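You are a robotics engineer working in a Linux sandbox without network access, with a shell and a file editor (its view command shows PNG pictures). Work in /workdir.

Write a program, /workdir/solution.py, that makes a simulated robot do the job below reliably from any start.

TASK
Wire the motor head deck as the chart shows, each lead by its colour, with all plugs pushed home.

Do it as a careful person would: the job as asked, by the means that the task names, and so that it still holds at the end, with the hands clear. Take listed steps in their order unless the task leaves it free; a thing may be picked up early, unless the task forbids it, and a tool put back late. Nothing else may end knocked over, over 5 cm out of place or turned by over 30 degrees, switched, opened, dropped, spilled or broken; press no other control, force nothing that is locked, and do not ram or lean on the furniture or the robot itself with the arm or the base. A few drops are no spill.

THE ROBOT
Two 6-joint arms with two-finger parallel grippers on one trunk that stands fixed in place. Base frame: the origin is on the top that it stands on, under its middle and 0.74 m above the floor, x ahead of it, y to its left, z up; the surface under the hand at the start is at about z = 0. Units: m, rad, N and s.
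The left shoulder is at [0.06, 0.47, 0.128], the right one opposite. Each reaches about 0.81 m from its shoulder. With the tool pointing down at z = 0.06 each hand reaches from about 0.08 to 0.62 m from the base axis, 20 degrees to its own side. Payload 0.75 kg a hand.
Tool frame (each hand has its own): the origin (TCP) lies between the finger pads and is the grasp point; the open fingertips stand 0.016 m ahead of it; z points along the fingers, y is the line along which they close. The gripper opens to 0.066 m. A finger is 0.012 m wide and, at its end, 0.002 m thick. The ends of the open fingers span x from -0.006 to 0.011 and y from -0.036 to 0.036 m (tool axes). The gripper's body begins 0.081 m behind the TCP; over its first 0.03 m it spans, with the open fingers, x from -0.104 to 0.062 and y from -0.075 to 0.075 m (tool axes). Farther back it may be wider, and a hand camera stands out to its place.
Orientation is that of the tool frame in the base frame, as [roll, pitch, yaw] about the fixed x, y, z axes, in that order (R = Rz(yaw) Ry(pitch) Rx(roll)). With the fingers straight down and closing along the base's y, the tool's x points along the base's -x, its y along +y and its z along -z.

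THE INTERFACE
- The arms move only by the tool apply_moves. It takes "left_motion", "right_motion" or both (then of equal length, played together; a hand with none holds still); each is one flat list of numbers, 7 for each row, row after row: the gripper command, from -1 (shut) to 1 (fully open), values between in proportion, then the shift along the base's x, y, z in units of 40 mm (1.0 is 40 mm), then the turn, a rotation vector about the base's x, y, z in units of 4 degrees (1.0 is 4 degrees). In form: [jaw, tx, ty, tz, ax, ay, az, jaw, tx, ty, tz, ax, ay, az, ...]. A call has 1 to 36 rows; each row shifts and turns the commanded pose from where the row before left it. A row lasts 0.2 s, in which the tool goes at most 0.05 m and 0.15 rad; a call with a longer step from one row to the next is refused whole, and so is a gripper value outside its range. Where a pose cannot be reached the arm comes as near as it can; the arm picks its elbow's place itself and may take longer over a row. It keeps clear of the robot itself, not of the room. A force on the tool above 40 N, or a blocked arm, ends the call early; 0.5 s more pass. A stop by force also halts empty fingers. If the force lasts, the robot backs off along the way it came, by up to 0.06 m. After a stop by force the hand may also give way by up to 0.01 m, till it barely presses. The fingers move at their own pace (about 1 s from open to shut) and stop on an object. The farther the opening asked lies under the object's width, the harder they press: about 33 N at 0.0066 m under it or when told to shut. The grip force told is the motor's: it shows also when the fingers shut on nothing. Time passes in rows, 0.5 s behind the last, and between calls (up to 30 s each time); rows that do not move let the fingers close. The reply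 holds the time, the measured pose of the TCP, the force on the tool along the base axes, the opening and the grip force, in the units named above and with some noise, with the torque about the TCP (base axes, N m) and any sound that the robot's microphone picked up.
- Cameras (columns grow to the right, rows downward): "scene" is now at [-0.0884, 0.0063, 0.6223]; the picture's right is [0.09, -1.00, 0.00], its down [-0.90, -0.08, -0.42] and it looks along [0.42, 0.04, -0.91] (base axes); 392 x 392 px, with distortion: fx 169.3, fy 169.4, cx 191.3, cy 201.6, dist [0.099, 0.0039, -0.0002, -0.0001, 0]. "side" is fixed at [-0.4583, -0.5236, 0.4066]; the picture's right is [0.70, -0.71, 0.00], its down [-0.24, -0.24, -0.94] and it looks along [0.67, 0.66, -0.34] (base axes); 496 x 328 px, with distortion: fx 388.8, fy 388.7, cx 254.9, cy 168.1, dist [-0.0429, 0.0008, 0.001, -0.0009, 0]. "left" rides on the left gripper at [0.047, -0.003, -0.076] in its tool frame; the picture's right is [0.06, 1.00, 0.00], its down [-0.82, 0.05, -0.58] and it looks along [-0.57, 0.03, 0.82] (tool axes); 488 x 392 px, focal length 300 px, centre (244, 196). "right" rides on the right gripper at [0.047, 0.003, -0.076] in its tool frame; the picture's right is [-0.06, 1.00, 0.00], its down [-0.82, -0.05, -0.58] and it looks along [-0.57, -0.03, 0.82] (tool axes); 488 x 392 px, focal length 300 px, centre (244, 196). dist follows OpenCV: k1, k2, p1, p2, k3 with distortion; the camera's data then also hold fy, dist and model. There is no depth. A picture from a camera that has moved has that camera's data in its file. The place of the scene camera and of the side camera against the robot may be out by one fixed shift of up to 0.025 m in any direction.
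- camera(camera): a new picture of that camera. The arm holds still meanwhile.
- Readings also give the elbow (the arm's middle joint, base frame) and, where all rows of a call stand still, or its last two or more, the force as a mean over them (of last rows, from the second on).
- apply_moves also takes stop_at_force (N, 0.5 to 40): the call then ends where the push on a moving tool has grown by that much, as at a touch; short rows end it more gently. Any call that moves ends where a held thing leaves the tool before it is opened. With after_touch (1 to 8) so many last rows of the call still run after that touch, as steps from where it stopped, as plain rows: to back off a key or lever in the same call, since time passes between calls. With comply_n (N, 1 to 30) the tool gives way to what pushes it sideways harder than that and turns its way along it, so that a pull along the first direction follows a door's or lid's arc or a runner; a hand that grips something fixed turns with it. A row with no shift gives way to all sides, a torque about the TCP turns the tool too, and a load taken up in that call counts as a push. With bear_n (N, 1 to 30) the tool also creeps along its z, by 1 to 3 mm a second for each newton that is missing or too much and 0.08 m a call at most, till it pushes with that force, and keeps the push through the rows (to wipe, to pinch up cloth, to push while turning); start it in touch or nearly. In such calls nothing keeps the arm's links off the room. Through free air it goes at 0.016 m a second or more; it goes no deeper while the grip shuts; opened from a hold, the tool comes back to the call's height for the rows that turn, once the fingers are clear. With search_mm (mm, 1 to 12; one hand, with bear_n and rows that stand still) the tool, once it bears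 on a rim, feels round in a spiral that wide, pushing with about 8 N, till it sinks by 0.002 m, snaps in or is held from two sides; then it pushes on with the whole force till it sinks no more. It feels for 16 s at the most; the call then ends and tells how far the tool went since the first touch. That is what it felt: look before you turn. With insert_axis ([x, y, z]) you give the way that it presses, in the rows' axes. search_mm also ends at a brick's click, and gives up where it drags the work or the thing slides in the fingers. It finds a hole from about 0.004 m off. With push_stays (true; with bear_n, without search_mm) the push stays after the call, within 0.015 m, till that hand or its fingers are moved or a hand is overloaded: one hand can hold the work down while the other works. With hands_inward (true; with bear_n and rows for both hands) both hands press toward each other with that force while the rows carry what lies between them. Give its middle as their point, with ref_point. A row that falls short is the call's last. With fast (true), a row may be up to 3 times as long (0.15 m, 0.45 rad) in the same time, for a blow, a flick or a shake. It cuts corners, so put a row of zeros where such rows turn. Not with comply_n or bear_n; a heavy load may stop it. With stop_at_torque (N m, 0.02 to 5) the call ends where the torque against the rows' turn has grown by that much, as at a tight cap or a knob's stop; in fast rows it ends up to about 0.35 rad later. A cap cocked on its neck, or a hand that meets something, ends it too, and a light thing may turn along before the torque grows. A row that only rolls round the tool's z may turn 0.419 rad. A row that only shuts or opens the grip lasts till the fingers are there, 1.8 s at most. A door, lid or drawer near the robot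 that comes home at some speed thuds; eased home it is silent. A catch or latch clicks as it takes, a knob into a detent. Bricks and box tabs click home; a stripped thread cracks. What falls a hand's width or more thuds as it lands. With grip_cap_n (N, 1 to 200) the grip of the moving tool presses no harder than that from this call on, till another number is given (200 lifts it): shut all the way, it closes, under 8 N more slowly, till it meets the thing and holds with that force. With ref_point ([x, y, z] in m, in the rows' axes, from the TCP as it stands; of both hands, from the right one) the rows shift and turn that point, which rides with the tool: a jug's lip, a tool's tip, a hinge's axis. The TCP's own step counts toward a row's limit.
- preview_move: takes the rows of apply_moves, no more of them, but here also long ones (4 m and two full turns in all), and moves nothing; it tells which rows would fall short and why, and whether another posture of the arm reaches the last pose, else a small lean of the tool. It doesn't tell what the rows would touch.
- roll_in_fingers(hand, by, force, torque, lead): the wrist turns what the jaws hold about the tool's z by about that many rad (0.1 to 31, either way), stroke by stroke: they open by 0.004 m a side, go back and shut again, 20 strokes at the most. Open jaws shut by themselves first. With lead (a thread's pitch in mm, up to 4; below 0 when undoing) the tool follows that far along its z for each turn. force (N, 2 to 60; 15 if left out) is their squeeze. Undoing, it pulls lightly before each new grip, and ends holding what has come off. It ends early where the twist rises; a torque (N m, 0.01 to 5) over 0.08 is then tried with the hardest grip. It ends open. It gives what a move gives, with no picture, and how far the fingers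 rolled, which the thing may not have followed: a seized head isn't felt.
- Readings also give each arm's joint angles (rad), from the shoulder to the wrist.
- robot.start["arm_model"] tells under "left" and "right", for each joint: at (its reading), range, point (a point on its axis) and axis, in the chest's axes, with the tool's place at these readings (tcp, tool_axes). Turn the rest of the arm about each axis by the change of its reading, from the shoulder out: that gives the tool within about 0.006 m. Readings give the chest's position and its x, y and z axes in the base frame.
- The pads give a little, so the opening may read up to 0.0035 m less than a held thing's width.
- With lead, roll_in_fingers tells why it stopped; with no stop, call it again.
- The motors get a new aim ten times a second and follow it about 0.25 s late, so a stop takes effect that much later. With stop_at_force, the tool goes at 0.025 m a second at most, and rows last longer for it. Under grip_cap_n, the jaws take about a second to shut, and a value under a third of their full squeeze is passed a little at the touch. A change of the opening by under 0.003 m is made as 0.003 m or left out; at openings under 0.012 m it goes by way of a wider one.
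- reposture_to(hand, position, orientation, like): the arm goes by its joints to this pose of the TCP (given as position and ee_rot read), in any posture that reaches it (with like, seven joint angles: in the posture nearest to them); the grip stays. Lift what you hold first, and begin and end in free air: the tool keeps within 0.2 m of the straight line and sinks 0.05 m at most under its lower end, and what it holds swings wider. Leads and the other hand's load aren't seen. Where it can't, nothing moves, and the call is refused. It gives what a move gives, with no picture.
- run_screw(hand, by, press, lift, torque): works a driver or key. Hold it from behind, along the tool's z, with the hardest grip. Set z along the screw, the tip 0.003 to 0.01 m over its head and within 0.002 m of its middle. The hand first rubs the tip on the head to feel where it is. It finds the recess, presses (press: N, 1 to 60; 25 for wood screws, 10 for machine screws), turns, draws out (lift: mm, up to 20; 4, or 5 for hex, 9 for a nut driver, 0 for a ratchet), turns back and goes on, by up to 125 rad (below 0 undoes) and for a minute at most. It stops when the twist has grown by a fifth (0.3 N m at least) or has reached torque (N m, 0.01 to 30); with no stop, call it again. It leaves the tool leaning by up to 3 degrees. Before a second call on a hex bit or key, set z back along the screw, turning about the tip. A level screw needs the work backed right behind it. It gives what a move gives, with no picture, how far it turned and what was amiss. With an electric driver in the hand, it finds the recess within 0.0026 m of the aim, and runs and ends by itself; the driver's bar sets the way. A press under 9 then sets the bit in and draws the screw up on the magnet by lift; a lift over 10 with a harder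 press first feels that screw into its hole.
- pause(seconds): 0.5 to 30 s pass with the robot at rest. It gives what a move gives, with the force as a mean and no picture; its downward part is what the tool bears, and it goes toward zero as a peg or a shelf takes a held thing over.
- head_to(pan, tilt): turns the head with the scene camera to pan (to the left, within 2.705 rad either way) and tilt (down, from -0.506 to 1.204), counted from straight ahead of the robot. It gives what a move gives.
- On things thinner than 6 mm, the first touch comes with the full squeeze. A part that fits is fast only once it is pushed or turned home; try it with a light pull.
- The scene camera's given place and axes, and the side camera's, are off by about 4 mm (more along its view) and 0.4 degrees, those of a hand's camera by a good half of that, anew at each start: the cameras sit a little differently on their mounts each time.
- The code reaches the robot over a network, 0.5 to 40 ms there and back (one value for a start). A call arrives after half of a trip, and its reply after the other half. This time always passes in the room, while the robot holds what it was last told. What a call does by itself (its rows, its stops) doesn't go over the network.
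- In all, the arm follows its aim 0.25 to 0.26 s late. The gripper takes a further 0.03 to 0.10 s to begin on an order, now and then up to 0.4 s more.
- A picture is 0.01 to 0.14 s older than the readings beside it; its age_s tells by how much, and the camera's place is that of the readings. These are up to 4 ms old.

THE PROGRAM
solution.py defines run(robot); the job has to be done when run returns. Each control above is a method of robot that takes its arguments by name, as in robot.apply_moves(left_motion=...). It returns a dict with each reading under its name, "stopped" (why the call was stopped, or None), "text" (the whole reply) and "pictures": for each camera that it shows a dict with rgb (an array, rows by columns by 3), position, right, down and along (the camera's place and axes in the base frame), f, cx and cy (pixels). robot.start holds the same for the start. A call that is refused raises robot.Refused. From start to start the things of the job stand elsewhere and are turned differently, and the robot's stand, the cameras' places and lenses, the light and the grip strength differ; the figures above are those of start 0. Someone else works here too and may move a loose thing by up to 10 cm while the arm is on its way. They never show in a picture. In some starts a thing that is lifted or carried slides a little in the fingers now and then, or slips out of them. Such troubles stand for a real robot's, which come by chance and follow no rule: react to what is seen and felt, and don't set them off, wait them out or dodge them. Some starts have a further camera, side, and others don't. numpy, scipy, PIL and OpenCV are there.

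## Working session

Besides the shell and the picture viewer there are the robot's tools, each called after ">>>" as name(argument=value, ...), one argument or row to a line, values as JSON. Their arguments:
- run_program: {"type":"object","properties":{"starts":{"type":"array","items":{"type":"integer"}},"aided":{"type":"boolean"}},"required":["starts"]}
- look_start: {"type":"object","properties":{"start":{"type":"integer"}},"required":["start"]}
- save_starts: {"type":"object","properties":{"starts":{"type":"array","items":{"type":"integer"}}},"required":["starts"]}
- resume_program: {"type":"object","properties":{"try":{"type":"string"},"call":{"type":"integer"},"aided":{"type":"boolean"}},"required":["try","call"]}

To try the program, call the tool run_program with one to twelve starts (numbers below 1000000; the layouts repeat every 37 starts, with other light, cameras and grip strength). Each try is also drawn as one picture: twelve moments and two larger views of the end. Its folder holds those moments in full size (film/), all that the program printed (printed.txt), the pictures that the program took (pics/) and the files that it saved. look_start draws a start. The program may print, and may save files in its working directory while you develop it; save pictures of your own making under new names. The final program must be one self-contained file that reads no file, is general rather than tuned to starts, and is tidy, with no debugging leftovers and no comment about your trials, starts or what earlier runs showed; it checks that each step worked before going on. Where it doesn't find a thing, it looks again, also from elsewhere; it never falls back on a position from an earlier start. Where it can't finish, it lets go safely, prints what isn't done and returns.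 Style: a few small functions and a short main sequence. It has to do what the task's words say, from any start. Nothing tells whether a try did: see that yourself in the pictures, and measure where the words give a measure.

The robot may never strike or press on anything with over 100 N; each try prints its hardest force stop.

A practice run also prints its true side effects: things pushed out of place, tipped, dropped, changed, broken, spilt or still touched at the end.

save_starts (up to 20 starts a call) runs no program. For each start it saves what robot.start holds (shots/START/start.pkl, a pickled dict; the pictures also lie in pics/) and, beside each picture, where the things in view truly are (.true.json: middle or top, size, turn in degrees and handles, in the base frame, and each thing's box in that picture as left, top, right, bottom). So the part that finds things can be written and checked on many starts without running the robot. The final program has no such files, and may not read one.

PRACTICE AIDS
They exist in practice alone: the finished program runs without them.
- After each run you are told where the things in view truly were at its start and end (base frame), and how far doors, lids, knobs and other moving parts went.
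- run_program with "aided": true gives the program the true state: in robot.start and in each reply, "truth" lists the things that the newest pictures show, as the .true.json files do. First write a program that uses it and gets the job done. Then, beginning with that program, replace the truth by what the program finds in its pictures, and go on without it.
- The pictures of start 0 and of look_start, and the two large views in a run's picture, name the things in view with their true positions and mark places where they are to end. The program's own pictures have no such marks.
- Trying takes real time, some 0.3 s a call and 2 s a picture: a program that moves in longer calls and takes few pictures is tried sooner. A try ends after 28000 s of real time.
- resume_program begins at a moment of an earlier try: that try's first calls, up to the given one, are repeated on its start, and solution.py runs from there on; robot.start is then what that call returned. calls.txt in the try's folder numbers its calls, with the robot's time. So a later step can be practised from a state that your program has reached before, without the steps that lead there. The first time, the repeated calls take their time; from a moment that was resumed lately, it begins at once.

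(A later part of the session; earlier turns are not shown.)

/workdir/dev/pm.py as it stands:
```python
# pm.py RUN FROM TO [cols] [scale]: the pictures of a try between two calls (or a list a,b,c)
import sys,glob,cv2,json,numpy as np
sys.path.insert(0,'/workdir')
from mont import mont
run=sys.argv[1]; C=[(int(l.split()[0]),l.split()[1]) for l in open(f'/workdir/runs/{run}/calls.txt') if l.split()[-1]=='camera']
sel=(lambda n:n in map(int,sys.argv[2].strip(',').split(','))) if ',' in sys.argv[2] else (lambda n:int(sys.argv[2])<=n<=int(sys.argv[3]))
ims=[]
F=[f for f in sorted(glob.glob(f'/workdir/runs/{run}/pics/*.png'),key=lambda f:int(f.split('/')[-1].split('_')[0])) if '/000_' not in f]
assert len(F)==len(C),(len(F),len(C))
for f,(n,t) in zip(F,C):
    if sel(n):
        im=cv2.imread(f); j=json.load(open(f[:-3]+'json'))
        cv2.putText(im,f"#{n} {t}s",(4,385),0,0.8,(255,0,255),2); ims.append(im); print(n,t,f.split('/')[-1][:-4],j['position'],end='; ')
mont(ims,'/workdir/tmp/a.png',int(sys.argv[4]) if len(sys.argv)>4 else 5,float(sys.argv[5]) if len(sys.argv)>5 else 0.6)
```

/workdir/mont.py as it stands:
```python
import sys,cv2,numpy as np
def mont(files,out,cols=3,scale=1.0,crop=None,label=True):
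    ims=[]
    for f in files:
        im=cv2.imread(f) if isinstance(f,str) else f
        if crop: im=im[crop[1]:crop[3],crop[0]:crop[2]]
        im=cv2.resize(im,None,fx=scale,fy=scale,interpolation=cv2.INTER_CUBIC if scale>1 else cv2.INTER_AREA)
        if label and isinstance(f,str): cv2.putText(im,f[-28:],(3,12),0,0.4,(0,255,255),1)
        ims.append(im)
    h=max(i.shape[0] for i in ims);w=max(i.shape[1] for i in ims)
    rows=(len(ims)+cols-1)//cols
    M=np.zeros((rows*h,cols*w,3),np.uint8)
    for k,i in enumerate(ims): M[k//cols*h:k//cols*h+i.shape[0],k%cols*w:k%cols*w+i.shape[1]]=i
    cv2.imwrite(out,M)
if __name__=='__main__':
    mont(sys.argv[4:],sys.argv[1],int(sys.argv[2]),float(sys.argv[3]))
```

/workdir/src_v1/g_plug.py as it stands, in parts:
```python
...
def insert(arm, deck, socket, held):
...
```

View /workdir/tmp/a.png

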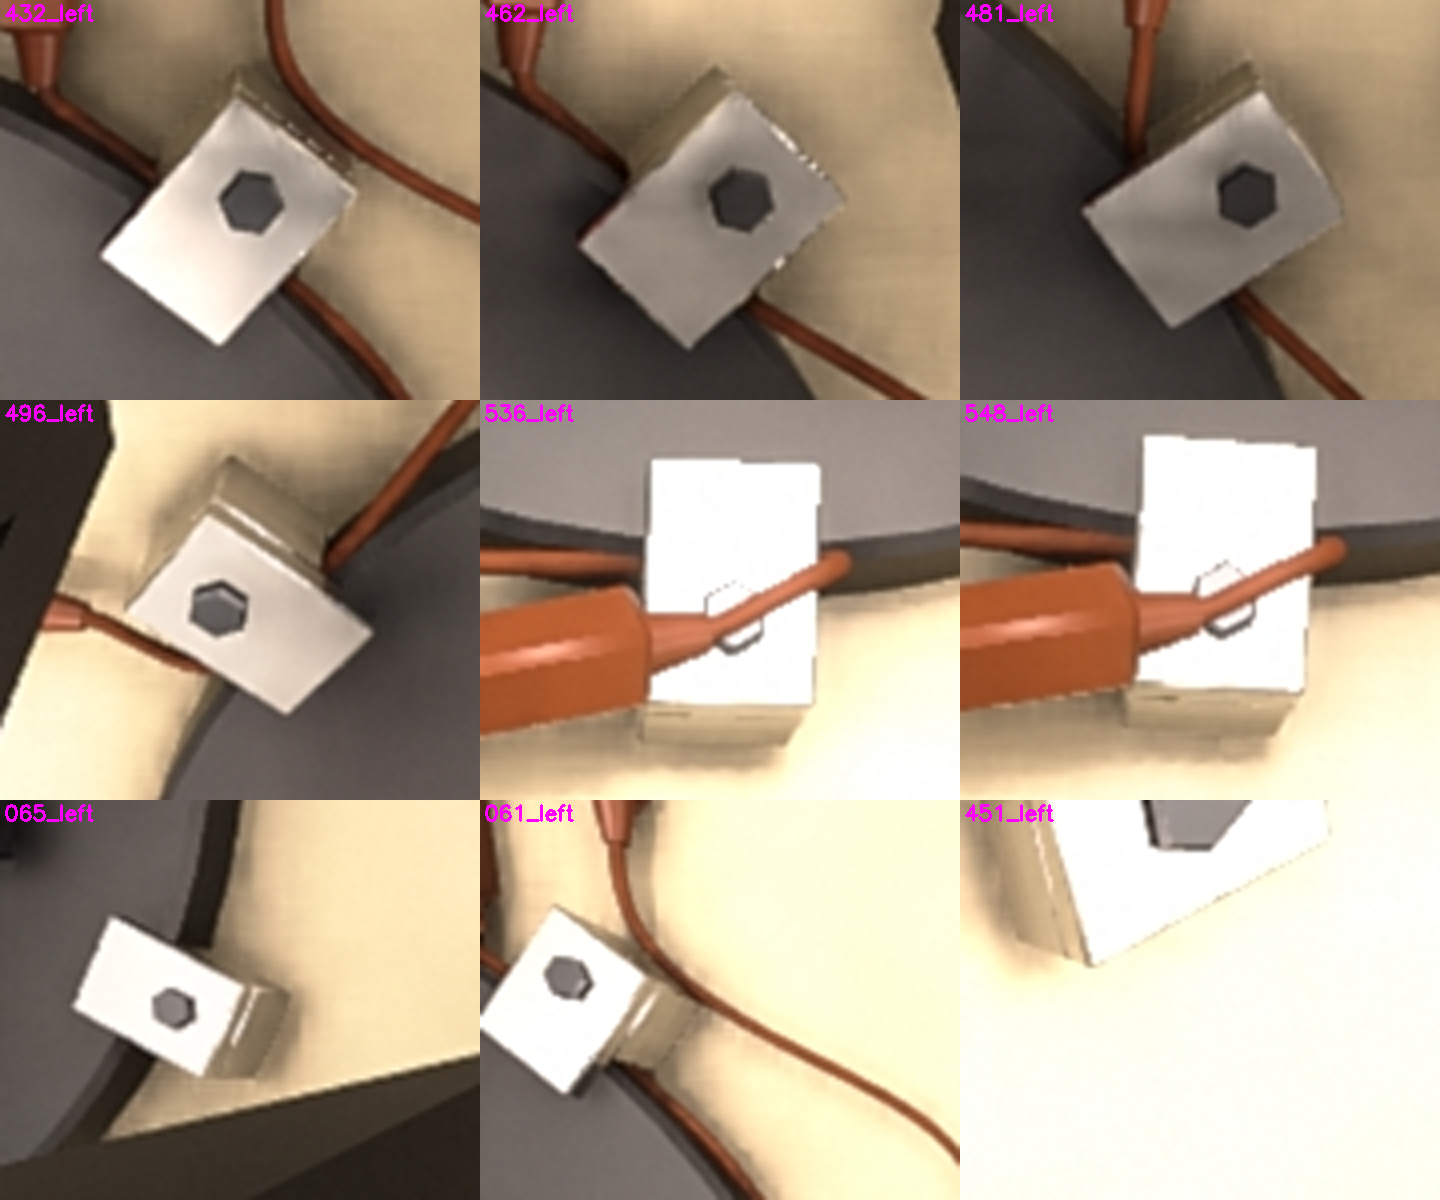

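>>> run_program(
  starts=[29,30,31,32,33],
  aided=false,
)

```text
start 29: the program ran to its end; ended at 1252 s after 928 calls; force stops 0; side effects: none; picture: runs/046_start29/film.png
truly, at the start (base frame, m): brown lead middle [0.289, 0.333, 0.002]; brown bullet plug middle [0.19, 0.33, 0.006], turned -79.0 degrees; brown bullet plug middle [0.216, 0.3, 0.006], turned -79.0 degrees; black lead middle [0.368, -0.135, 0.003]; black bullet plug middle [0.291, -0.072, 0.006], turned -124.0 degrees; black bullet plug middle [0.294, -0.11, 0.006], turned -120.0 degrees; blue lead middle [0.365, 0.423, 0.003]; blue bullet plug middle [0.264, 0.391, 0.006], turned -65.0 degrees; blue bullet plug middle [0.292, 0.368, 0.006], turned -64.0 degrees; green lead middle [0.298, 0.458, 0.003]; green bullet plug middle [0.199, 0.485, 0.006], turned -97.0 degrees; green bullet plug middle [0.222, 0.449, 0.006], turned -96.0 degrees; red lead middle [0.319, -0.187, 0.002]; red bullet plug middle [0.21, -0.183, 0.006], turned -84.0 degrees; red bullet plug middle [0.233, -0.214, 0.006], turned -83.0 degrees; white lead middle [0.327, -0.293, 0.002]
truly, at the end (base frame, m): brown lead middle [0.301, 0.132, 0.074]; brown bullet plug middle [0.238, 0.117, 0.054], turned 178.0 degrees; brown bullet plug middle [0.298, 0.204, 0.05], turned -78.0 degrees; black lead middle [0.267, 0.088, 0.058]; black bullet plug middle [0.308, 0.045, 0.05], turned 45.0 degrees; black bullet plug middle [0.238, 0.083, 0.054], turned 31.0 degrees; blue lead middle [0.29, 0.113, 0.079]; blue bullet plug middle [0.298, 0.172, 0.05], turned -82.0 degrees; blue bullet plug middle [0.308, 0.011, 0.05], turned 8.0 degrees; green lead middle [0.333, 0.141, 0.09]; green bullet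 plug middle [0.37, 0.188, 0.064], turned -172.0 degrees; green bullet plug middle [0.298, 0.14, 0.05], turned 22.0 degrees; red lead middle [0.387, 0.136, 0.065]; red bullet plug middle [0.354, 0.045, 0.05], turned -77.0 degrees; red bullet plug middle [0.37, 0.156, 0.064], turned -13.0 degrees; white lead middle [0.357, 0.105, 0.076]
The green lead needs another try: it is no longer where it was.
The green lead needs another try: it is no longer where it was.
The green lead needs another try: the hand could not get over it.
The green lead needs another try: the fingers met something beside it.
Done: every plug has snapped home as the chart shows.

start 30: the program ran to its end; ended at 946 s after 683 calls; force stops 0; side effects: none; picture: runs/046_start30/film.png
truly, at the start (base frame, m): brown lead middle [0.427, 0.192, 0.002]; brown bullet plug middle [0.329, 0.185, 0.006], turned -77.0 degrees; brown bullet plug middle [0.356, 0.156, 0.006], turned -77.0 degrees; black lead middle [0.372, -0.194, 0.002]; black bullet plug middle [0.277, -0.167, 0.006], turned -97.0 degrees; black bullet plug middle [0.292, -0.203, 0.006], turned -97.0 degrees; blue lead middle [0.309, 0.216, 0.002]; blue bullet plug middle [0.211, 0.249, 0.006], turned -113.0 degrees; blue bullet plug middle [0.216, 0.21, 0.006], turned -113.0 degrees; green lead middle [0.262, 0.335, 0.002]; green bullet plug middle [0.186, 0.398, 0.006], turned -121.0 degrees; green bullet plug middle [0.186, 0.359, 0.006], turned -121.0 degrees; red lead middle [0.268, -0.206, 0.002]; red bullet plug middle [0.17, -0.167, 0.006], turned -74.0 degrees; red bullet plug middle [0.198, -0.194, 0.006], turned -74.0 degrees; white lead middle [0.412, -0.44, 0.002]
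truly, at the end (base frame, m): brown lead middle [0.302, 0.034, 0.091]; brown bullet plug middle [0.238, 0.017, 0.054], turned -142.0 degrees; brown bullet plug middle [0.298, 0.104, 0.05], turned -96.0 degrees; black lead middle [0.26, -0.024, 0.063]; black bullet plug middle [0.308, -0.055, 0.05], turned -51.0 degrees; black bullet plug middle [0.238, -0.017, 0.054], turned 79.0 degrees; blue lead middle [0.348, -0.017, 0.076]; blue bullet plug middle [0.308, -0.089, 0.05], turned -105.0 degrees; blue bullet plug middle [0.298, 0.072, 0.05], turned -89.0 degrees; green lead middle [0.345, 0.026, 0.106]; green bullet plug middle [0.37, 0.088, 0.064], turned -101.0 degrees; green bullet plug middle [0.298, 0.04, 0.05], turned -21.0 degrees; red lead middle [0.356, 0.032, 0.073]; red bullet plug middle [0.354, -0.055, 0.05], turned -74.0 degrees; red bullet plug middle [0.37, 0.056, 0.064], turned -88.0 degrees; white lead middle [0.386, 0.006, 0.07]
The brown lead needs another try: the fingers may have caught a cord with the plug.
Done: every plug has snapped home as the chart shows.

start 31: the program ran to its end; ended at 917 s after 627 calls; force stops 0; side effects: none; picture: runs/046_start31/film.png
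truly, at the start (base frame, m): brown lead middle [0.123, 0.192, 0.002]; brown bullet plug middle [0.024, 0.194, 0.006], turned -82.0 degrees; brown bullet plug middle [0.048, 0.163, 0.006], turned -82.0 degrees; black lead middle [0.301, -0.175, 0.002]; black bullet plug middle [0.201, -0.183, 0.006], turned -68.0 degrees; black bullet plug middle [0.232, -0.208, 0.006], turned -68.0 degrees; blue lead middle [0.284, 0.316, 0.002]; blue bullet plug middle [0.176, 0.306, 0.006], turned -76.0 degrees; blue bullet plug middle [0.203, 0.278, 0.006], turned -76.0 degrees; green lead middle [0.183, 0.297, 0.003]; green bullet plug middle [0.099, 0.292, 0.006], turned -102.0 degrees; green bullet plug middle [0.112, 0.254, 0.006], turned -102.0 degrees; red lead middle [0.132, -0.225, 0.002]; red bullet plug middle [0.025, -0.202, 0.006], turned -94.0 degrees; red bullet plug middle [0.043, -0.237, 0.006], turned -94.0 degrees; white lead middle [0.283, -0.321, 0.002]
truly, at the end (base frame, m): brown lead middle [0.187, 0.039, 0.056]; brown bullet plug middle [0.138, 0.017, 0.054], turned 149.0 degrees; brown bullet plug middle [0.198, 0.104, 0.05], turned 141.0 degrees; black lead middle [0.174, -0.055, 0.056]; black bullet plug middle [0.138, -0.017, 0.054], turned 167.0 degrees; black bullet plug middle [0.208, -0.055, 0.05], turned -58.0 degrees; blue lead middle [0.214, 0.004, 0.069]; blue bullet plug middle [0.198, 0.072, 0.05], turned -91.0 degrees; blue bullet plug middle [0.208, -0.089, 0.05], turned -62.0 degrees; green lead middle [0.238, 0.107, 0.077]; green bullet plug middle [0.198, 0.04, 0.05], turned -110.0 degrees; green bullet plug middle [0.27, 0.088, 0.064], turned -102.0 degrees; red lead middle [0.286, 0.037, 0.071]; red bullet plug middle [0.254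, -0.055, 0.05], turned -84.0 degrees; red bullet plug middle [0.27, 0.056, 0.064], turned -50.0 degrees; white lead middle [0.287, 0.007, 0.082]
The green lead needs another try: the fingers met something beside it.
The green lead needs another try: the fingers may have caught a cord with the plug.
Done: every plug has snapped home as the chart shows.

start 32: the program ran to its end; ended at 897 s after 633 calls; force stops 0; side effects: none; picture: runs/046_start32/film.png
truly, at the start (base frame, m): brown lead middle [0.206, 0.252, 0.002]; brown bullet plug middle [0.114, 0.216, 0.006], turned -59.0 degrees; brown bullet plug middle [0.149, 0.197, 0.006], turned -59.0 degrees; black lead middle [0.329, -0.136, 0.003]; black bullet plug middle [0.235, -0.167, 0.006], turned -63.0 degrees; black bullet plug middle [0.268, -0.188, 0.006], turned -63.0 degrees; blue lead middle [0.33, 0.263, 0.002]; blue bullet plug middle [0.229, 0.224, 0.006], turned -60.0 degrees; blue bullet plug middle [0.263, 0.204, 0.006], turned -60.0 degrees; green lead middle [0.306, 0.377, 0.002]; green bullet plug middle [0.219, 0.425, 0.006], turned -110.0 degrees; green bullet plug middle [0.226, 0.386, 0.006], turned -110.0 degrees; red lead middle [0.254, -0.158, 0.002]; red bullet plug middle [0.151, -0.195, 0.006], turned -62.0 degrees; red bullet plug middle [0.185, -0.216, 0.006], turned -62.0 degrees; white lead middle [0.419, -0.358, 0.002]
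truly, at the end (base frame, m): brown lead middle [0.241, 0.1, 0.069]; brown bullet plug middle [0.298, 0.154, 0.05], turned -82.0 degrees; brown bullet plug middle [0.238, 0.067, 0.054], turned -46.0 degrees; black lead middle [0.265, -0.006, 0.053]; black bullet plug middle [0.308, -0.005, 0.05], turned -59.0 degrees; black bullet plug middle [0.238, 0.033, 0.054], turned -58.0 degrees; blue lead middle [0.328, 0.015, 0.07]; blue bullet plug middle [0.308, -0.039, 0.05], turned -83.0 degrees; blue bullet plug middle [0.298, 0.122, 0.05], turned -105.0 degrees; green lead middle [0.331, 0.086, 0.105]; green bullet plug middle [0.37, 0.138, 0.064], turned -96.0 degrees; green bullet plug middle [0.298, 0.09, 0.05], turned 28.0 degrees; red lead middle [0.37, 0.052, 0.065]; red bullet plug middle [0.37, 0.106, 0.064], turned -159.0 degrees; red bullet plug middle [0.354, -0.005, 0.05], turned -71.0 degrees; white lead middle [0.338, 0.045, 0.068]
Done: every plug has snapped home as the chart shows.

start 33: the program ran to its end; ended at 973 s after 717 calls; force stops 0; side effects: none; picture: runs/046_start33/film.png
truly, at the start (base frame, m): brown lead middle [0.267, 0.297, 0.002]; brown bullet plug middle [0.169, 0.296, 0.006], turned -80.0 degrees; brown bullet plug middle [0.194, 0.266, 0.006], turned -80.0 degrees; black lead middle [0.331, -0.104, 0.002]; black bullet plug middle [0.236, -0.075, 0.006], turned -98.0 degrees; black bullet plug middle [0.251, -0.112, 0.006], turned -98.0 degrees; blue lead middle [0.28, 0.374, 0.002]; blue bullet plug middle [0.172, 0.395, 0.006], turned -92.0 degrees; blue bullet plug middle [0.191, 0.36, 0.006], turned -92.0 degrees; green lead middle [0.307, 0.514, 0.002]; green bullet plug middle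 [0.212, 0.54, 0.006], turned -96.0 degrees; green bullet plug middle [0.228, 0.504, 0.006], turned -96.0 degrees; red lead middle [0.208, -0.192, 0.002]; red bullet plug middle [0.11, -0.15, 0.006], turned -110.0 degrees; red bullet plug middle [0.117, -0.189, 0.006], turned -110.0 degrees; white lead middle [0.322, -0.232, 0.002]
truly, at the end (base frame, m): brown lead middle [0.196, 0.133, 0.067]; brown bullet plug middle [0.138, 0.117, 0.054], turned -149.0 degrees; black lead middle [0.185, 0.085, 0.058]; black bullet plug middle [0.208, 0.045, 0.05], turned 43.0 degrees; black bullet plug middle [0.138, 0.083, 0.054], turned 122.0 degrees; blue lead middle [0.196, 0.117, 0.069]; blue bullet plug middle [0.208, 0.011, 0.05], turned -139.0 degrees; blue bullet plug middle [0.198, 0.172, 0.052], turned -110.0 degrees; green lead middle [0.23, 0.136, 0.098]; green bullet plug middle [0.27, 0.188, 0.064], turned -100.0 degrees; green bullet plug middle [0.198, 0.14, 0.05], turned 19.0 degrees; red lead middle [0.224, 0.128, 0.069]; red bullet plug middle [0.27, 0.156, 0.064], turned 122.0 degrees; red bullet plug middle [0.254, 0.045, 0.05], turned -81.0 degrees; white lead middle [0.283, 0.107, 0.07]; white bullet plug middle [0.254, 0.011, 0.05], turned -72.0 degrees
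The brown lead needs another try: the fingers may have caught a cord with the plug.
The blue lead needs another try: the fingers may have caught a cord with the plug.
Done: every plug has snapped home as the chart shows.
```

```bash
cd /workdir; cat > dev/fin.py <<'EOF'
# fin.py RUN...: the last four check pictures of tries without a log
import sys,glob,cv2,numpy as np
sys.path.insert(0,'/workdir')
from mont import mont
ims=[]; k=int(sys.argv[1])
for pat in sys.argv[2:]:
  for run in sorted(glob.glob('/workdir/runs/'+pat)):
    F=sorted(glob.glob(run+'/pics/*.png'),key=lambda f:int(f.split('/')[-1].split('_')[0]))[-4:]
    for f in (F if k==4 else [F[0],F[2]] if k==2 else [F[2]]):
        im=cv2.resize(cv2.imread(f)[20:270,110:380],None,fx=1.8,fy=1.8,interpolation=cv2.INTER_CUBIC); cv2.putText(im,run.split('/')[-1],(4,20),0,0.7,(255,0,255),2); ims.append(im)
mont(ims,'/workdir/tmp/a.png',4,1 if len(ims)<=8 else 0.8)
EOF
python3 dev/fin.py 4 046_start33; awk '$4=="camera"{printf "%s:%s ", $1,$2}' runs/046_start33/calls.txt | tail -c 700
```

```text
203:293.9 211:302.3 215:305.8 229:323.2 231:324.1 236:341.6 258:362.8 267:374.0 269:376.0 273:377.8 286:393.5 288:394.4 295:413.7 308:428.2 317:437.6 321:440.7 334:457.5 336:458.4 341:477.2 351:489.5 363:502.2 367:504.1 382:521.4 384:522.3 391:543.1 406:559.0 416:571.0 418:572.2 420:573.5 422:575.0 426:580.0 437:593.9 441:597.4 453:614.1 455:615.0 460:633.6 468:644.5 478:654.8 480:656.3 484:658.1 494:672.5 498:675.6 512:694.0 514:695.0 522:725.3 540:743.4 550:754.3 552:755.7 556:759.5 570:776.7 572:777.6 578:800.9 597:819.9 606:829.1 608:831.3 612:833.2 627:850.5 629:851.4 636:870.6 656:890.1 665:900.3 669:903.2 684:920.5 686:921.5 692:941.4 700:952.4 709:962.0 711:963.4 714:968.9 716:970.1 
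```

View /workdir/tmp/a.png

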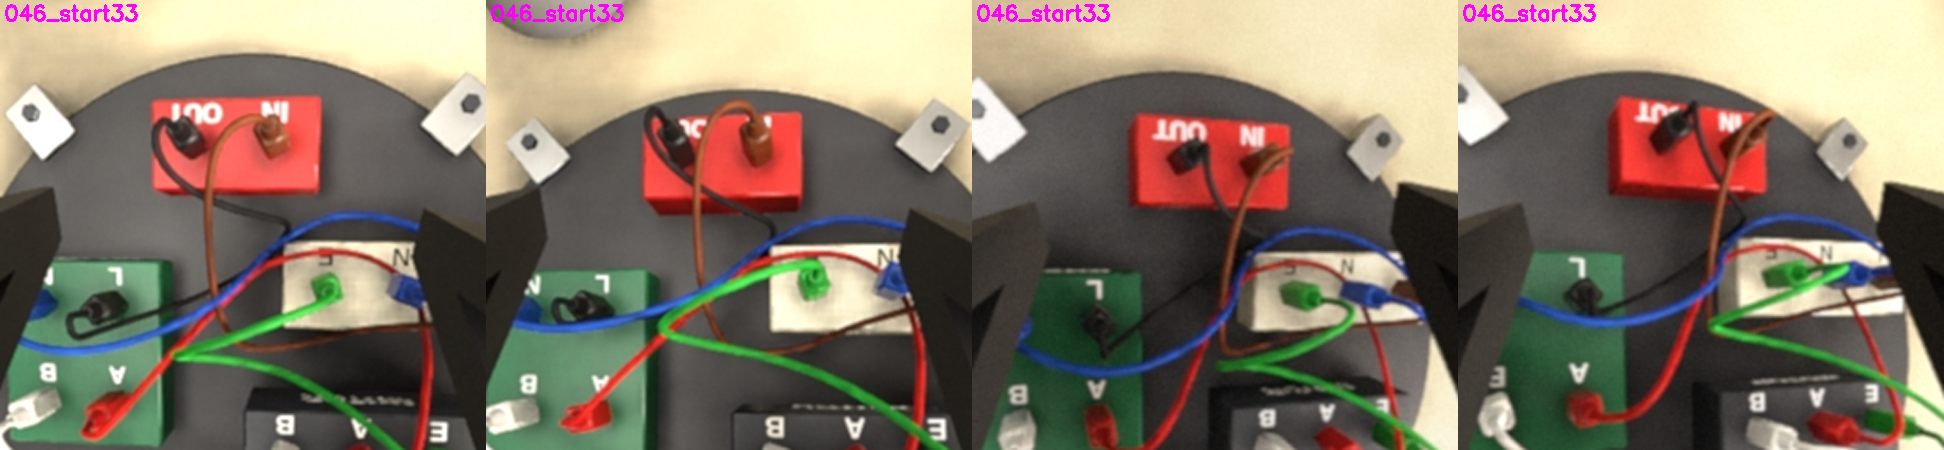

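```bash
cd /workdir; python3 dev/pm.py 046_start33 578,597,460,468,692,700 0 3 1.0; sed -n '578,604p' runs/046_start33/calls.txt | tr '\n' ';'; cat dev/t100.py; cat dev/t101.py dev/t102.py dev/data.py dev/lg.py
```

```text
460 633.6 504_left [0.0594, 0.1388, 0.1391]; 468 644.5 512_left [0.0628, 0.1379, 0.1162]; 578 800.9 626_left [0.1245, 0.0121, 0.138]; 597 819.9 646_left [0.1269, 0.013, 0.1142]; 692 941.4 743_left [0.1259, 0.1748, 0.1342]; 700 952.4 752_left [0.1267, 0.1745, 0.1138]; 578 800.9 s camera;579 807.4 s apply_moves;580 808.1 s apply_moves;581 808.8 s apply_moves;582 809.5 s apply_moves;583 810.3 s apply_moves;584 811.0 s apply_moves;585 811.7 s apply_moves;586 812.4 s apply_moves;587 813.1 s apply_moves;588 813.8 s apply_moves;589 814.5 s apply_moves;590 815.5 s apply_moves;591 816.2 s apply_moves;592 817.1 s apply_moves;593 817.8 s apply_moves;594 818.5 s apply_moves;595 819.2 s apply_moves;596 819.9 s apply_moves;597 819.9 s camera;598 820.6 s apply_moves;599 821.4 s apply_moves;600 822.1 s apply_moves;601 822.8 s apply_moves;602 824.1 s apply_moves;603 825.4 s apply_moves;604 826.4 s apply_moves;# montage of all 'entered' crops, centred on the plug's foot
from data import *
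ims=[]; D=[]
for pat in sys.argv[1].split(','):
  for r in sorted(glob.glob('/workdir/runs/'+pat)):
    name=r.split('/')[-1]; over=None
    for v in views(name,['over','entered']):
        if v.info['tag']=='over': over=v; continue
        held=over.info['held']; v.held=held; v.socket=over.info['socket']; v.colour=over.info['colour']; v.place=Deck(v.deck).sockets[v.socket]
        D.append(dict(run=name,socket=v.socket,colour=v.colour,held=held,tool=v.tool,pose=v.pose,rgb=v.rgb,focal=v.focal,centre=v.centre,place=v.place))
        u,w=v.project(carry(v.tool@held,-PIN*X)).round().astype(int)
        im=(255*(v.rgb/255.)**0.7).astype('u1'); im=cv2.copyMakeBorder(im,60,0,0,0,0)[w+60-50:w+60+45,u-50:u+50].copy()
        cv2.putText(im,str(len(D)-1),(2,12),0,0.45,(255,0,255),2); ims.append(im)
pickle.dump(D,open('../tmp/entered.pkl','wb')); print(len(D))
print([(i,d['run'],d['socket']) for i,d in enumerate(D) if (d['run'][4:],d['socket']) in [('start40','SWITCH OUT'),('start46','BOARD L'),('start43','MAINS N')]])
show(ims,15,1.25)
from off import *
D=pickle.load(open('../tmp/entered.pkl','rb'))
def cord_at_foot(view, tool, held, dbg=None):
    """Whether a cord of the held plug's own colour runs up to its foot in this picture."""
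    foot = carry(tool @ held, -PIN * X)
    middle, scale = view.project(foot), view.focal * MM / np.linalg.norm(foot - view.pose[:3, 3])
    angles = np.arange(-100, 101, 4) * DEG
    arcs = middle + scale * np.array([8.5, 9.5, 10.5])[:, None, None] * np.c_[np.sin(angles), -np.cos(angles)]
    seen = tints(view.rgb) * np.array([1, 1, W], "f4")
    round_it, face = sample(seen, arcs), sample(seen, middle + scale * flat_grid(3, 2, 1)[..., :2] + [0, 2 * scale])
    top, own = (np.linalg.norm(round_it - np.median(part, axis=(0, 1)), axis=2) for part in (round_it, face))
    like = (own < top) & (arcs[..., 1] < view.project(carry(tool, [0.006, 0, 0.016]))[1])
    if dbg is not None: dbg+=[arcs,like,middle]
    return np.convolve(like.mean(0), np.ones(6) / 6).max()
W=float(sys.argv[1]); R=[]
for i,d in enumerate(D):
    v=View.__new__(View); v.rgb,v.pose,v.focal,v.centre=d['rgb'],d['pose'],d['focal'],d['centre']; dbg=[]
    s=cord_at_foot(v,d['tool'],d['held'],dbg); arcs,like,m=dbg
    im=(255*(v.rgb/255.)**0.7).astype('u1'); im=cv2.resize(cv2.copyMakeBorder(im,60,0,0,0,0),None,fx=2,fy=2,interpolation=cv2.INTER_CUBIC)
    for p,l in zip(arcs.reshape(-1,2),like.ravel()): cv2.circle(im,(int(p[0]*2+1),int((p[1]+60)*2+1)),1 if l else 0,(255,255,0) if l else (0,255,255),-1)
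    u,w=(m*2).astype(int); im=im[w+120-90:w+120+70,u-85:u+85].copy(); cv2.putText(im,'%d %.2f'%(i,s),(2,155),0,0.6,(255,0,255),2); R.append((s,i,im))
R.sort(key=lambda r:-r[0]); print([(i,round(s,2)) for s,i,_ in R if s>0]); print({i:round(s,2) for s,i,_ in R if i in (38,62,78,138,139,142,143,144,145)})
show([r[2] for r in R[:44]],11,1)
from off import *
D=pickle.load(open('../tmp/entered.pkl','rb')); hit=[]
for i,d in enumerate(D):
    v=View.__new__(View); v.rgb,v.pose,v.focal,v.centre=d['rgb'],d['pose'],d['focal'],d['centre']
    if cord_at_foot(v,d['tool'],d['held']): hit.append(i)
print(hit)
from off import *
def views(pattern,tags):
    for r in sorted(glob.glob('/workdir/runs/'+pattern)):
        name=r.split('/')[-1]; L=load(name); deck=None
        for i,l in enumerate(L):
            if 'deck' in l: deck=l['deck']
            if l.get('tag') in tags:
                v=View(pic(L[i-1])); v.pose=l['view']; v.tool=l.get('tool'); v.deck=deck; v.run=name; v.info=l; v.things=things(L[i-1]); v.hand=L[i-1]['args']['camera']
                yield v
import pickle,cv2,numpy as np
np.set_printoptions(precision=2,suppress=True,linewidth=200)
def load(run):
    L=pickle.load(open(f'/workdir/runs/{run}/log.pkl','rb'))
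    return L
def pic(l):
    c,p=next(iter(l['reply']['pictures'].items())); p=dict(p); p['rgb']=cv2.imdecode(p['rgb'],1); return p
def things(l):
    t=l['reply'].get('truth') or []
    return t['things'] if isinstance(t,dict) else t
```

View /workdir/tmp/a.png

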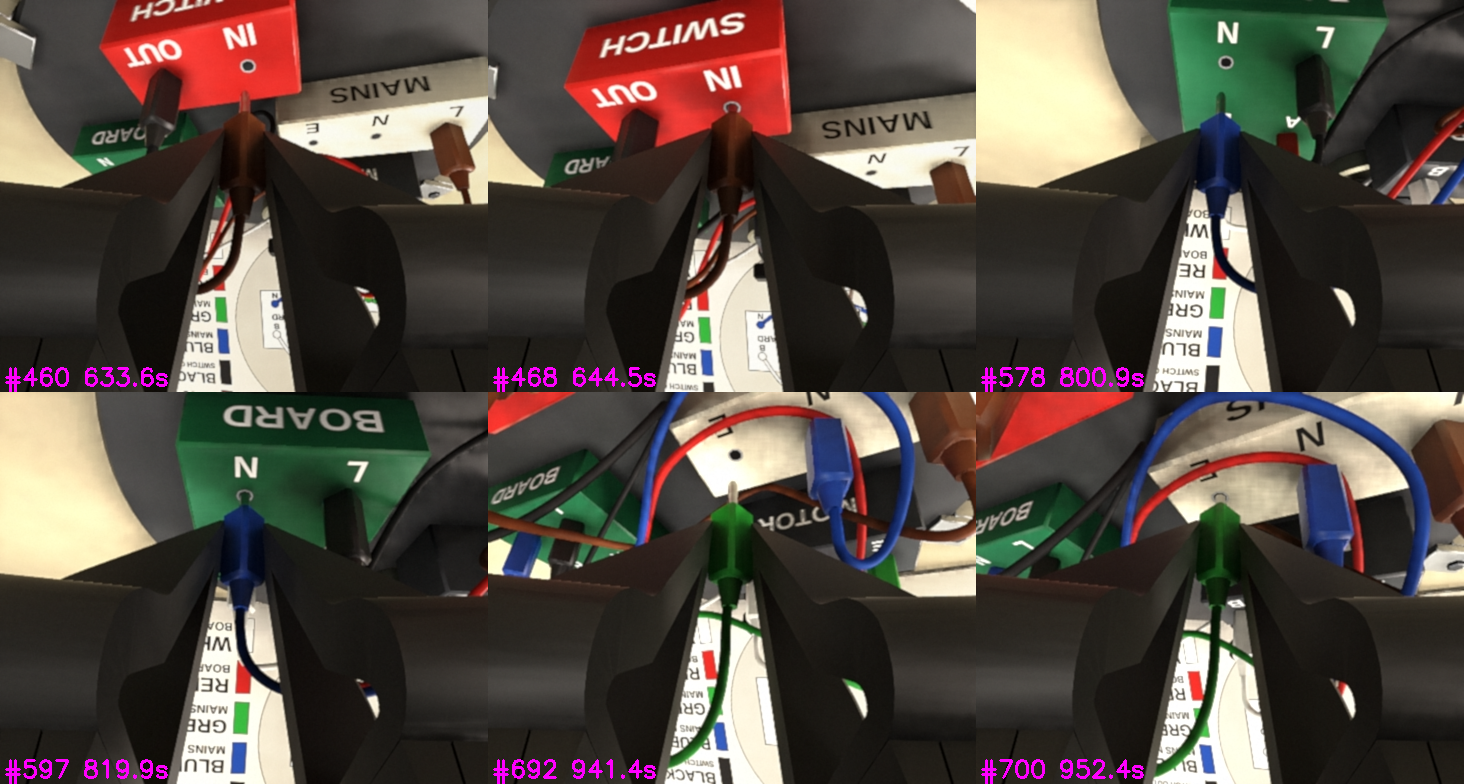

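```bash
cd /workdir; python3 dev/pm.py 046_start33 406,522,540,550,391,709 0 3 1.0; sed -n '514,548p' runs/046_start33/calls.txt | awk '{printf "%s:%s:%s ", $1,$2,substr($4,1,3)}'
```

```text
391 543.1 432_left [0.1215, 0.2511, 0.1189]; 406 559.0 448_left [0.1237, 0.2527, 0.0986]; 522 725.3 568_left [0.1163, 0.2066, 0.1227]; 540 743.4 587_left [0.118, 0.2073, 0.1038]; 550 754.3 597_left [0.2155, 0.3056, 0.282]; 709 962.0 761_left [0.1834, 0.131, 0.2809]; 514:695.0:cam 515:702.9:app 516:708.6:app 517:710.1:app 518:714.6:app 519:722.3:app 520:724.6:app 521:725.3:app 522:725.3:cam 523:731.9:app 524:732.7:app 525:733.4:app 526:734.1:app 527:734.9:app 528:735.6:app 529:736.3:app 530:737.0:app 531:737.7:app 532:738.4:app 533:739.1:app 534:739.9:app 535:740.6:app 536:741.3:app 537:742.0:app 538:742.7:app 539:743.4:app 540:743.4:cam 541:744.1:app 542:744.9:app 543:745.6:app 544:746.3:app 545:747.0:app 546:747.9:app 547:749.2:app 548:750.1:app 
```

View /workdir/tmp/a.png

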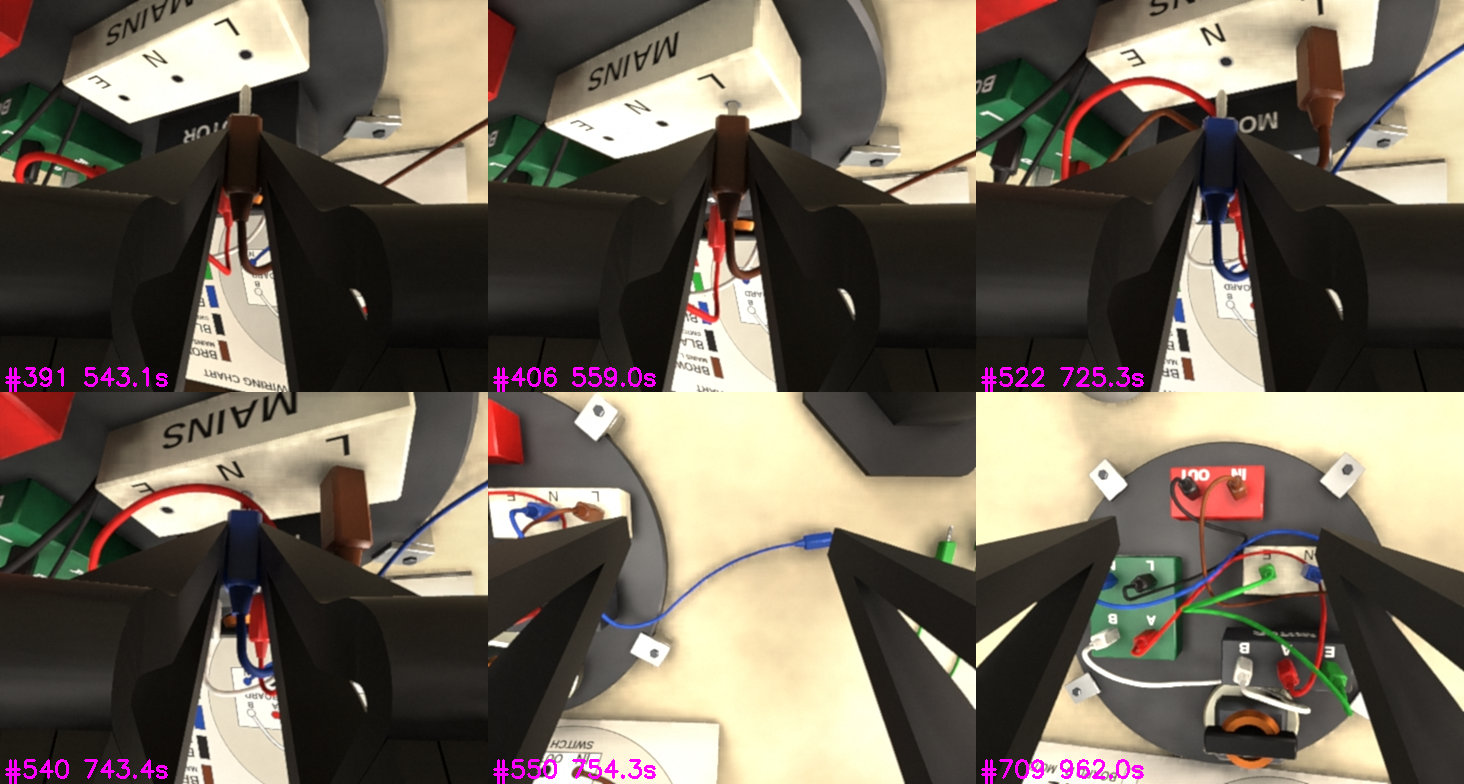

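```bash
cd /workdir; sed -i 's/\[20:270,110:380\],None,fx=1.8,fy=1.8/[60:330,110:380],None,fx=1.8,fy=1.8/' dev/fin.py; python3 - <<'EOF'
import sys,glob,cv2,numpy as np
sys.path.insert(0,'/workdir')
from mont import mont
ims=[]
for run in sorted(glob.glob('/workdir/runs/04[56]*')):
    if run.endswith('24'): continue
    F=sorted(glob.glob(run+'/pics/*.png'),key=lambda f:int(f.split('/')[-1].split('_')[0]))[-4:]
    f=F[2]; im=cv2.resize(cv2.imread(f)[70:310,120:370],None,fx=2,fy=2,interpolation=cv2.INTER_CUBIC); cv2.putText(im,run.split('/')[-1],(4,20),0,0.7,(255,0,255),2); ims.append(im)
mont(ims,'/workdir/tmp/a.png',3,1)
EOF
```

```text
(no output)
```

View /workdir/tmp/a.png

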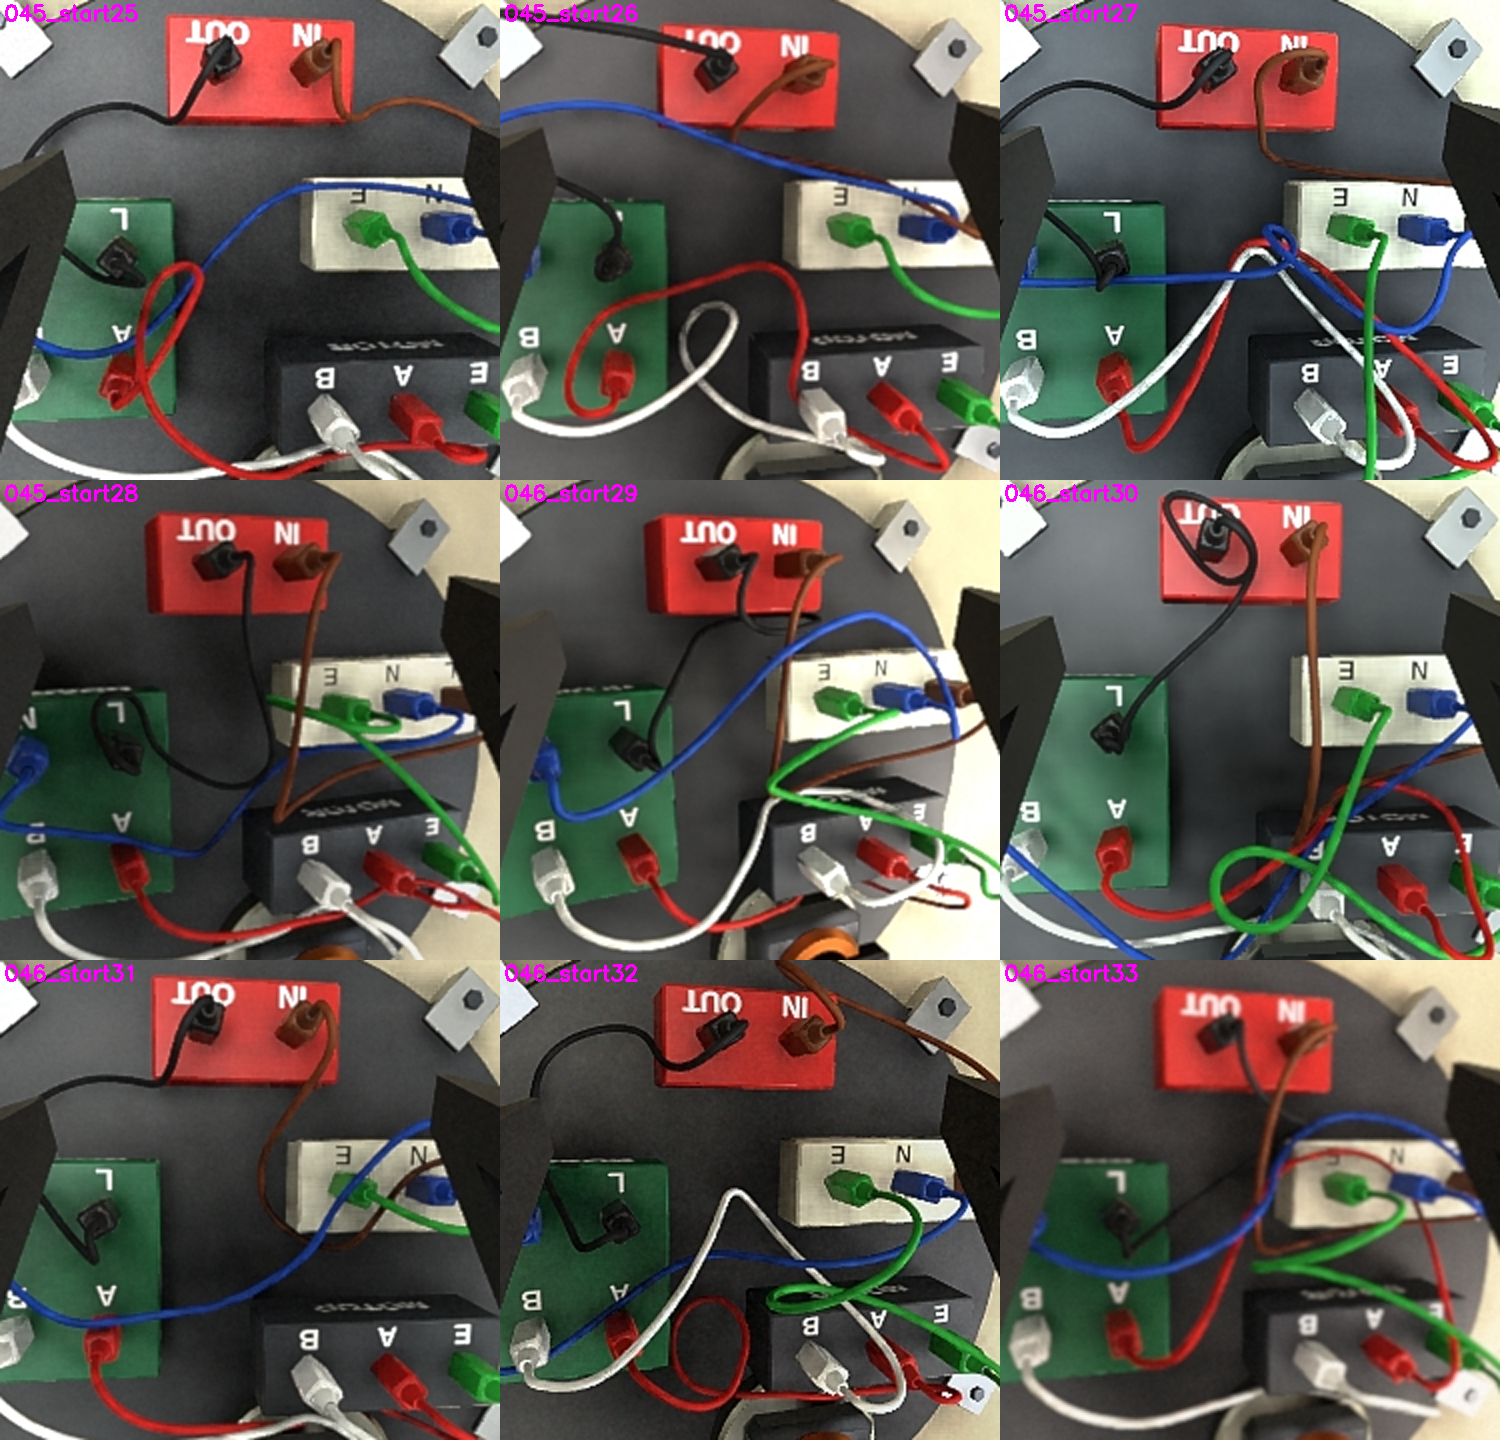

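```bash
cd /workdir; awk '$4=="camera"{printf "%s:%s ", $1,$2}' runs/046_start29/calls.txt | tail -c 900; echo; python3 dev/pm.py 046_start29 640 790 7 0.5 | fold -w 2000
```

```text
:480.4 336:489.4 340:492.7 352:507.5 354:508.4 359:527.2 382:548.7 386:556.6 388:557.5 393:576.4 446:620.1 450:627.0 452:628.0 457:646.5 464:656.6 468:664.4 470:665.3 476:686.0 528:733.6 530:734.5 535:753.3 573:790.6 577:792.7 589:807.3 591:808.2 598:827.7 607:839.3 616:848.0 620:850.9 632:866.2 634:867.1 639:885.8 647:896.9 657:906.5 661:908.5 673:923.8 675:924.8 682:944.7 691:956.3 701:965.9 705:969.2 718:987.0 720:987.9 726:1008.7 733:1018.8 742:1027.5 744:1029.7 746:1031.1 748:1032.9 754:1036.8 758:1043.1 760:1044.9 762:1046.3 766:1050.4 770:1057.0 772:1058.8 774:1060.2 776:1062.3 778:1064.7 780:1067.0 782:1069.8 784:1071.8 788:1075.7 791:1081.4 794:1087.1 799:1092.8 813:1097.5 816:1098.7 826:1111.7 830:1115.4 837:1123.2 841:1127.7 854:1144.2 856:1145.1 863:1165.1 871:1175.9 880:1184.5 884:1186.9 897:1202.6 899:1203.5 904:1220.8 912:1231.6 920:1240.7 922:1242.1 925:1247.6 927:1248.7 
647 896.9 698_left [0.1498, 0.1227, 0.1134]; 657 906.5 708_left [0.3115, 0.3102, 0.2841]; 661 908.5 712_left [0.2721, 0.3917, 0.178]; 673 923.8 725_left [0.2784, 0.226, 0.1492]; 675 924.8 727_left [0.2503, 0.232, 0.1493]; 682 944.7 734_left [0.2098, 0.1606, 0.1334]; 691 956.3 743_left [0.2105, 0.1592, 0.1108]; 701 965.9 753_left [0.3114, 0.3112, 0.2839]; 705 969.2 757_left [0.2521, 0.3328, 0.1755]; 718 987.0 771_left [0.2782, 0.227, 0.1489]; 720 987.9 773_left [0.2513, 0.2316, 0.1501]; 726 1008.7 779_left [0.2275, 0.0008, 0.1455]; 733 1018.8 786_left [0.2272, -0.0009, 0.1195]; 742 1027.5 796_left [0.3123, 0.3107, 0.2882]; 744 1029.7 798_left [0.198, 0.4797, 0.2798]; 746 1031.1 800_left [0.2522, 0.4533, 0.2797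]; 748 1032.9 802_left [0.2391, 0.3266, 0.2836]; 754 1036.8 808_left [0.2242, 0.2805, 0.1812]; 758 1043.1 812_left [0.3103, 0.3101, 0.284]; 760 1044.9 814_left [0.1806, 0.3124, 0.2842]; 762 1046.3 816_left [0.2398, 0.3253, 0.2829]; 766 1050.4 820_left [0.2264, 0.2816, 0.1812]; 770 1057.0 824_left [0.3096, 0.3092, 0.2826]; 772 1058.8 826_left [0.1808, 0.3145, 0.286]; 774 1060.2 828_left [0.2404, 0.324, 0.2821]; 776 1062.3 830_left [0.0864, 0.2755, 0.2874]; 778 1064.7 832_left [0.3001, 0.2901, 0.2832]; 780 1067.0 834_left [0.0678, 0.2613, 0.2885]; 782 1069.8 836_left [0.2506, 0.4542, 0.2785]; 784 1071.8 838_left [0.3902, 0.3566, 0.284]; 788 1075.7 843_left [0.2079, 0.3112, 0.1715]; 
```

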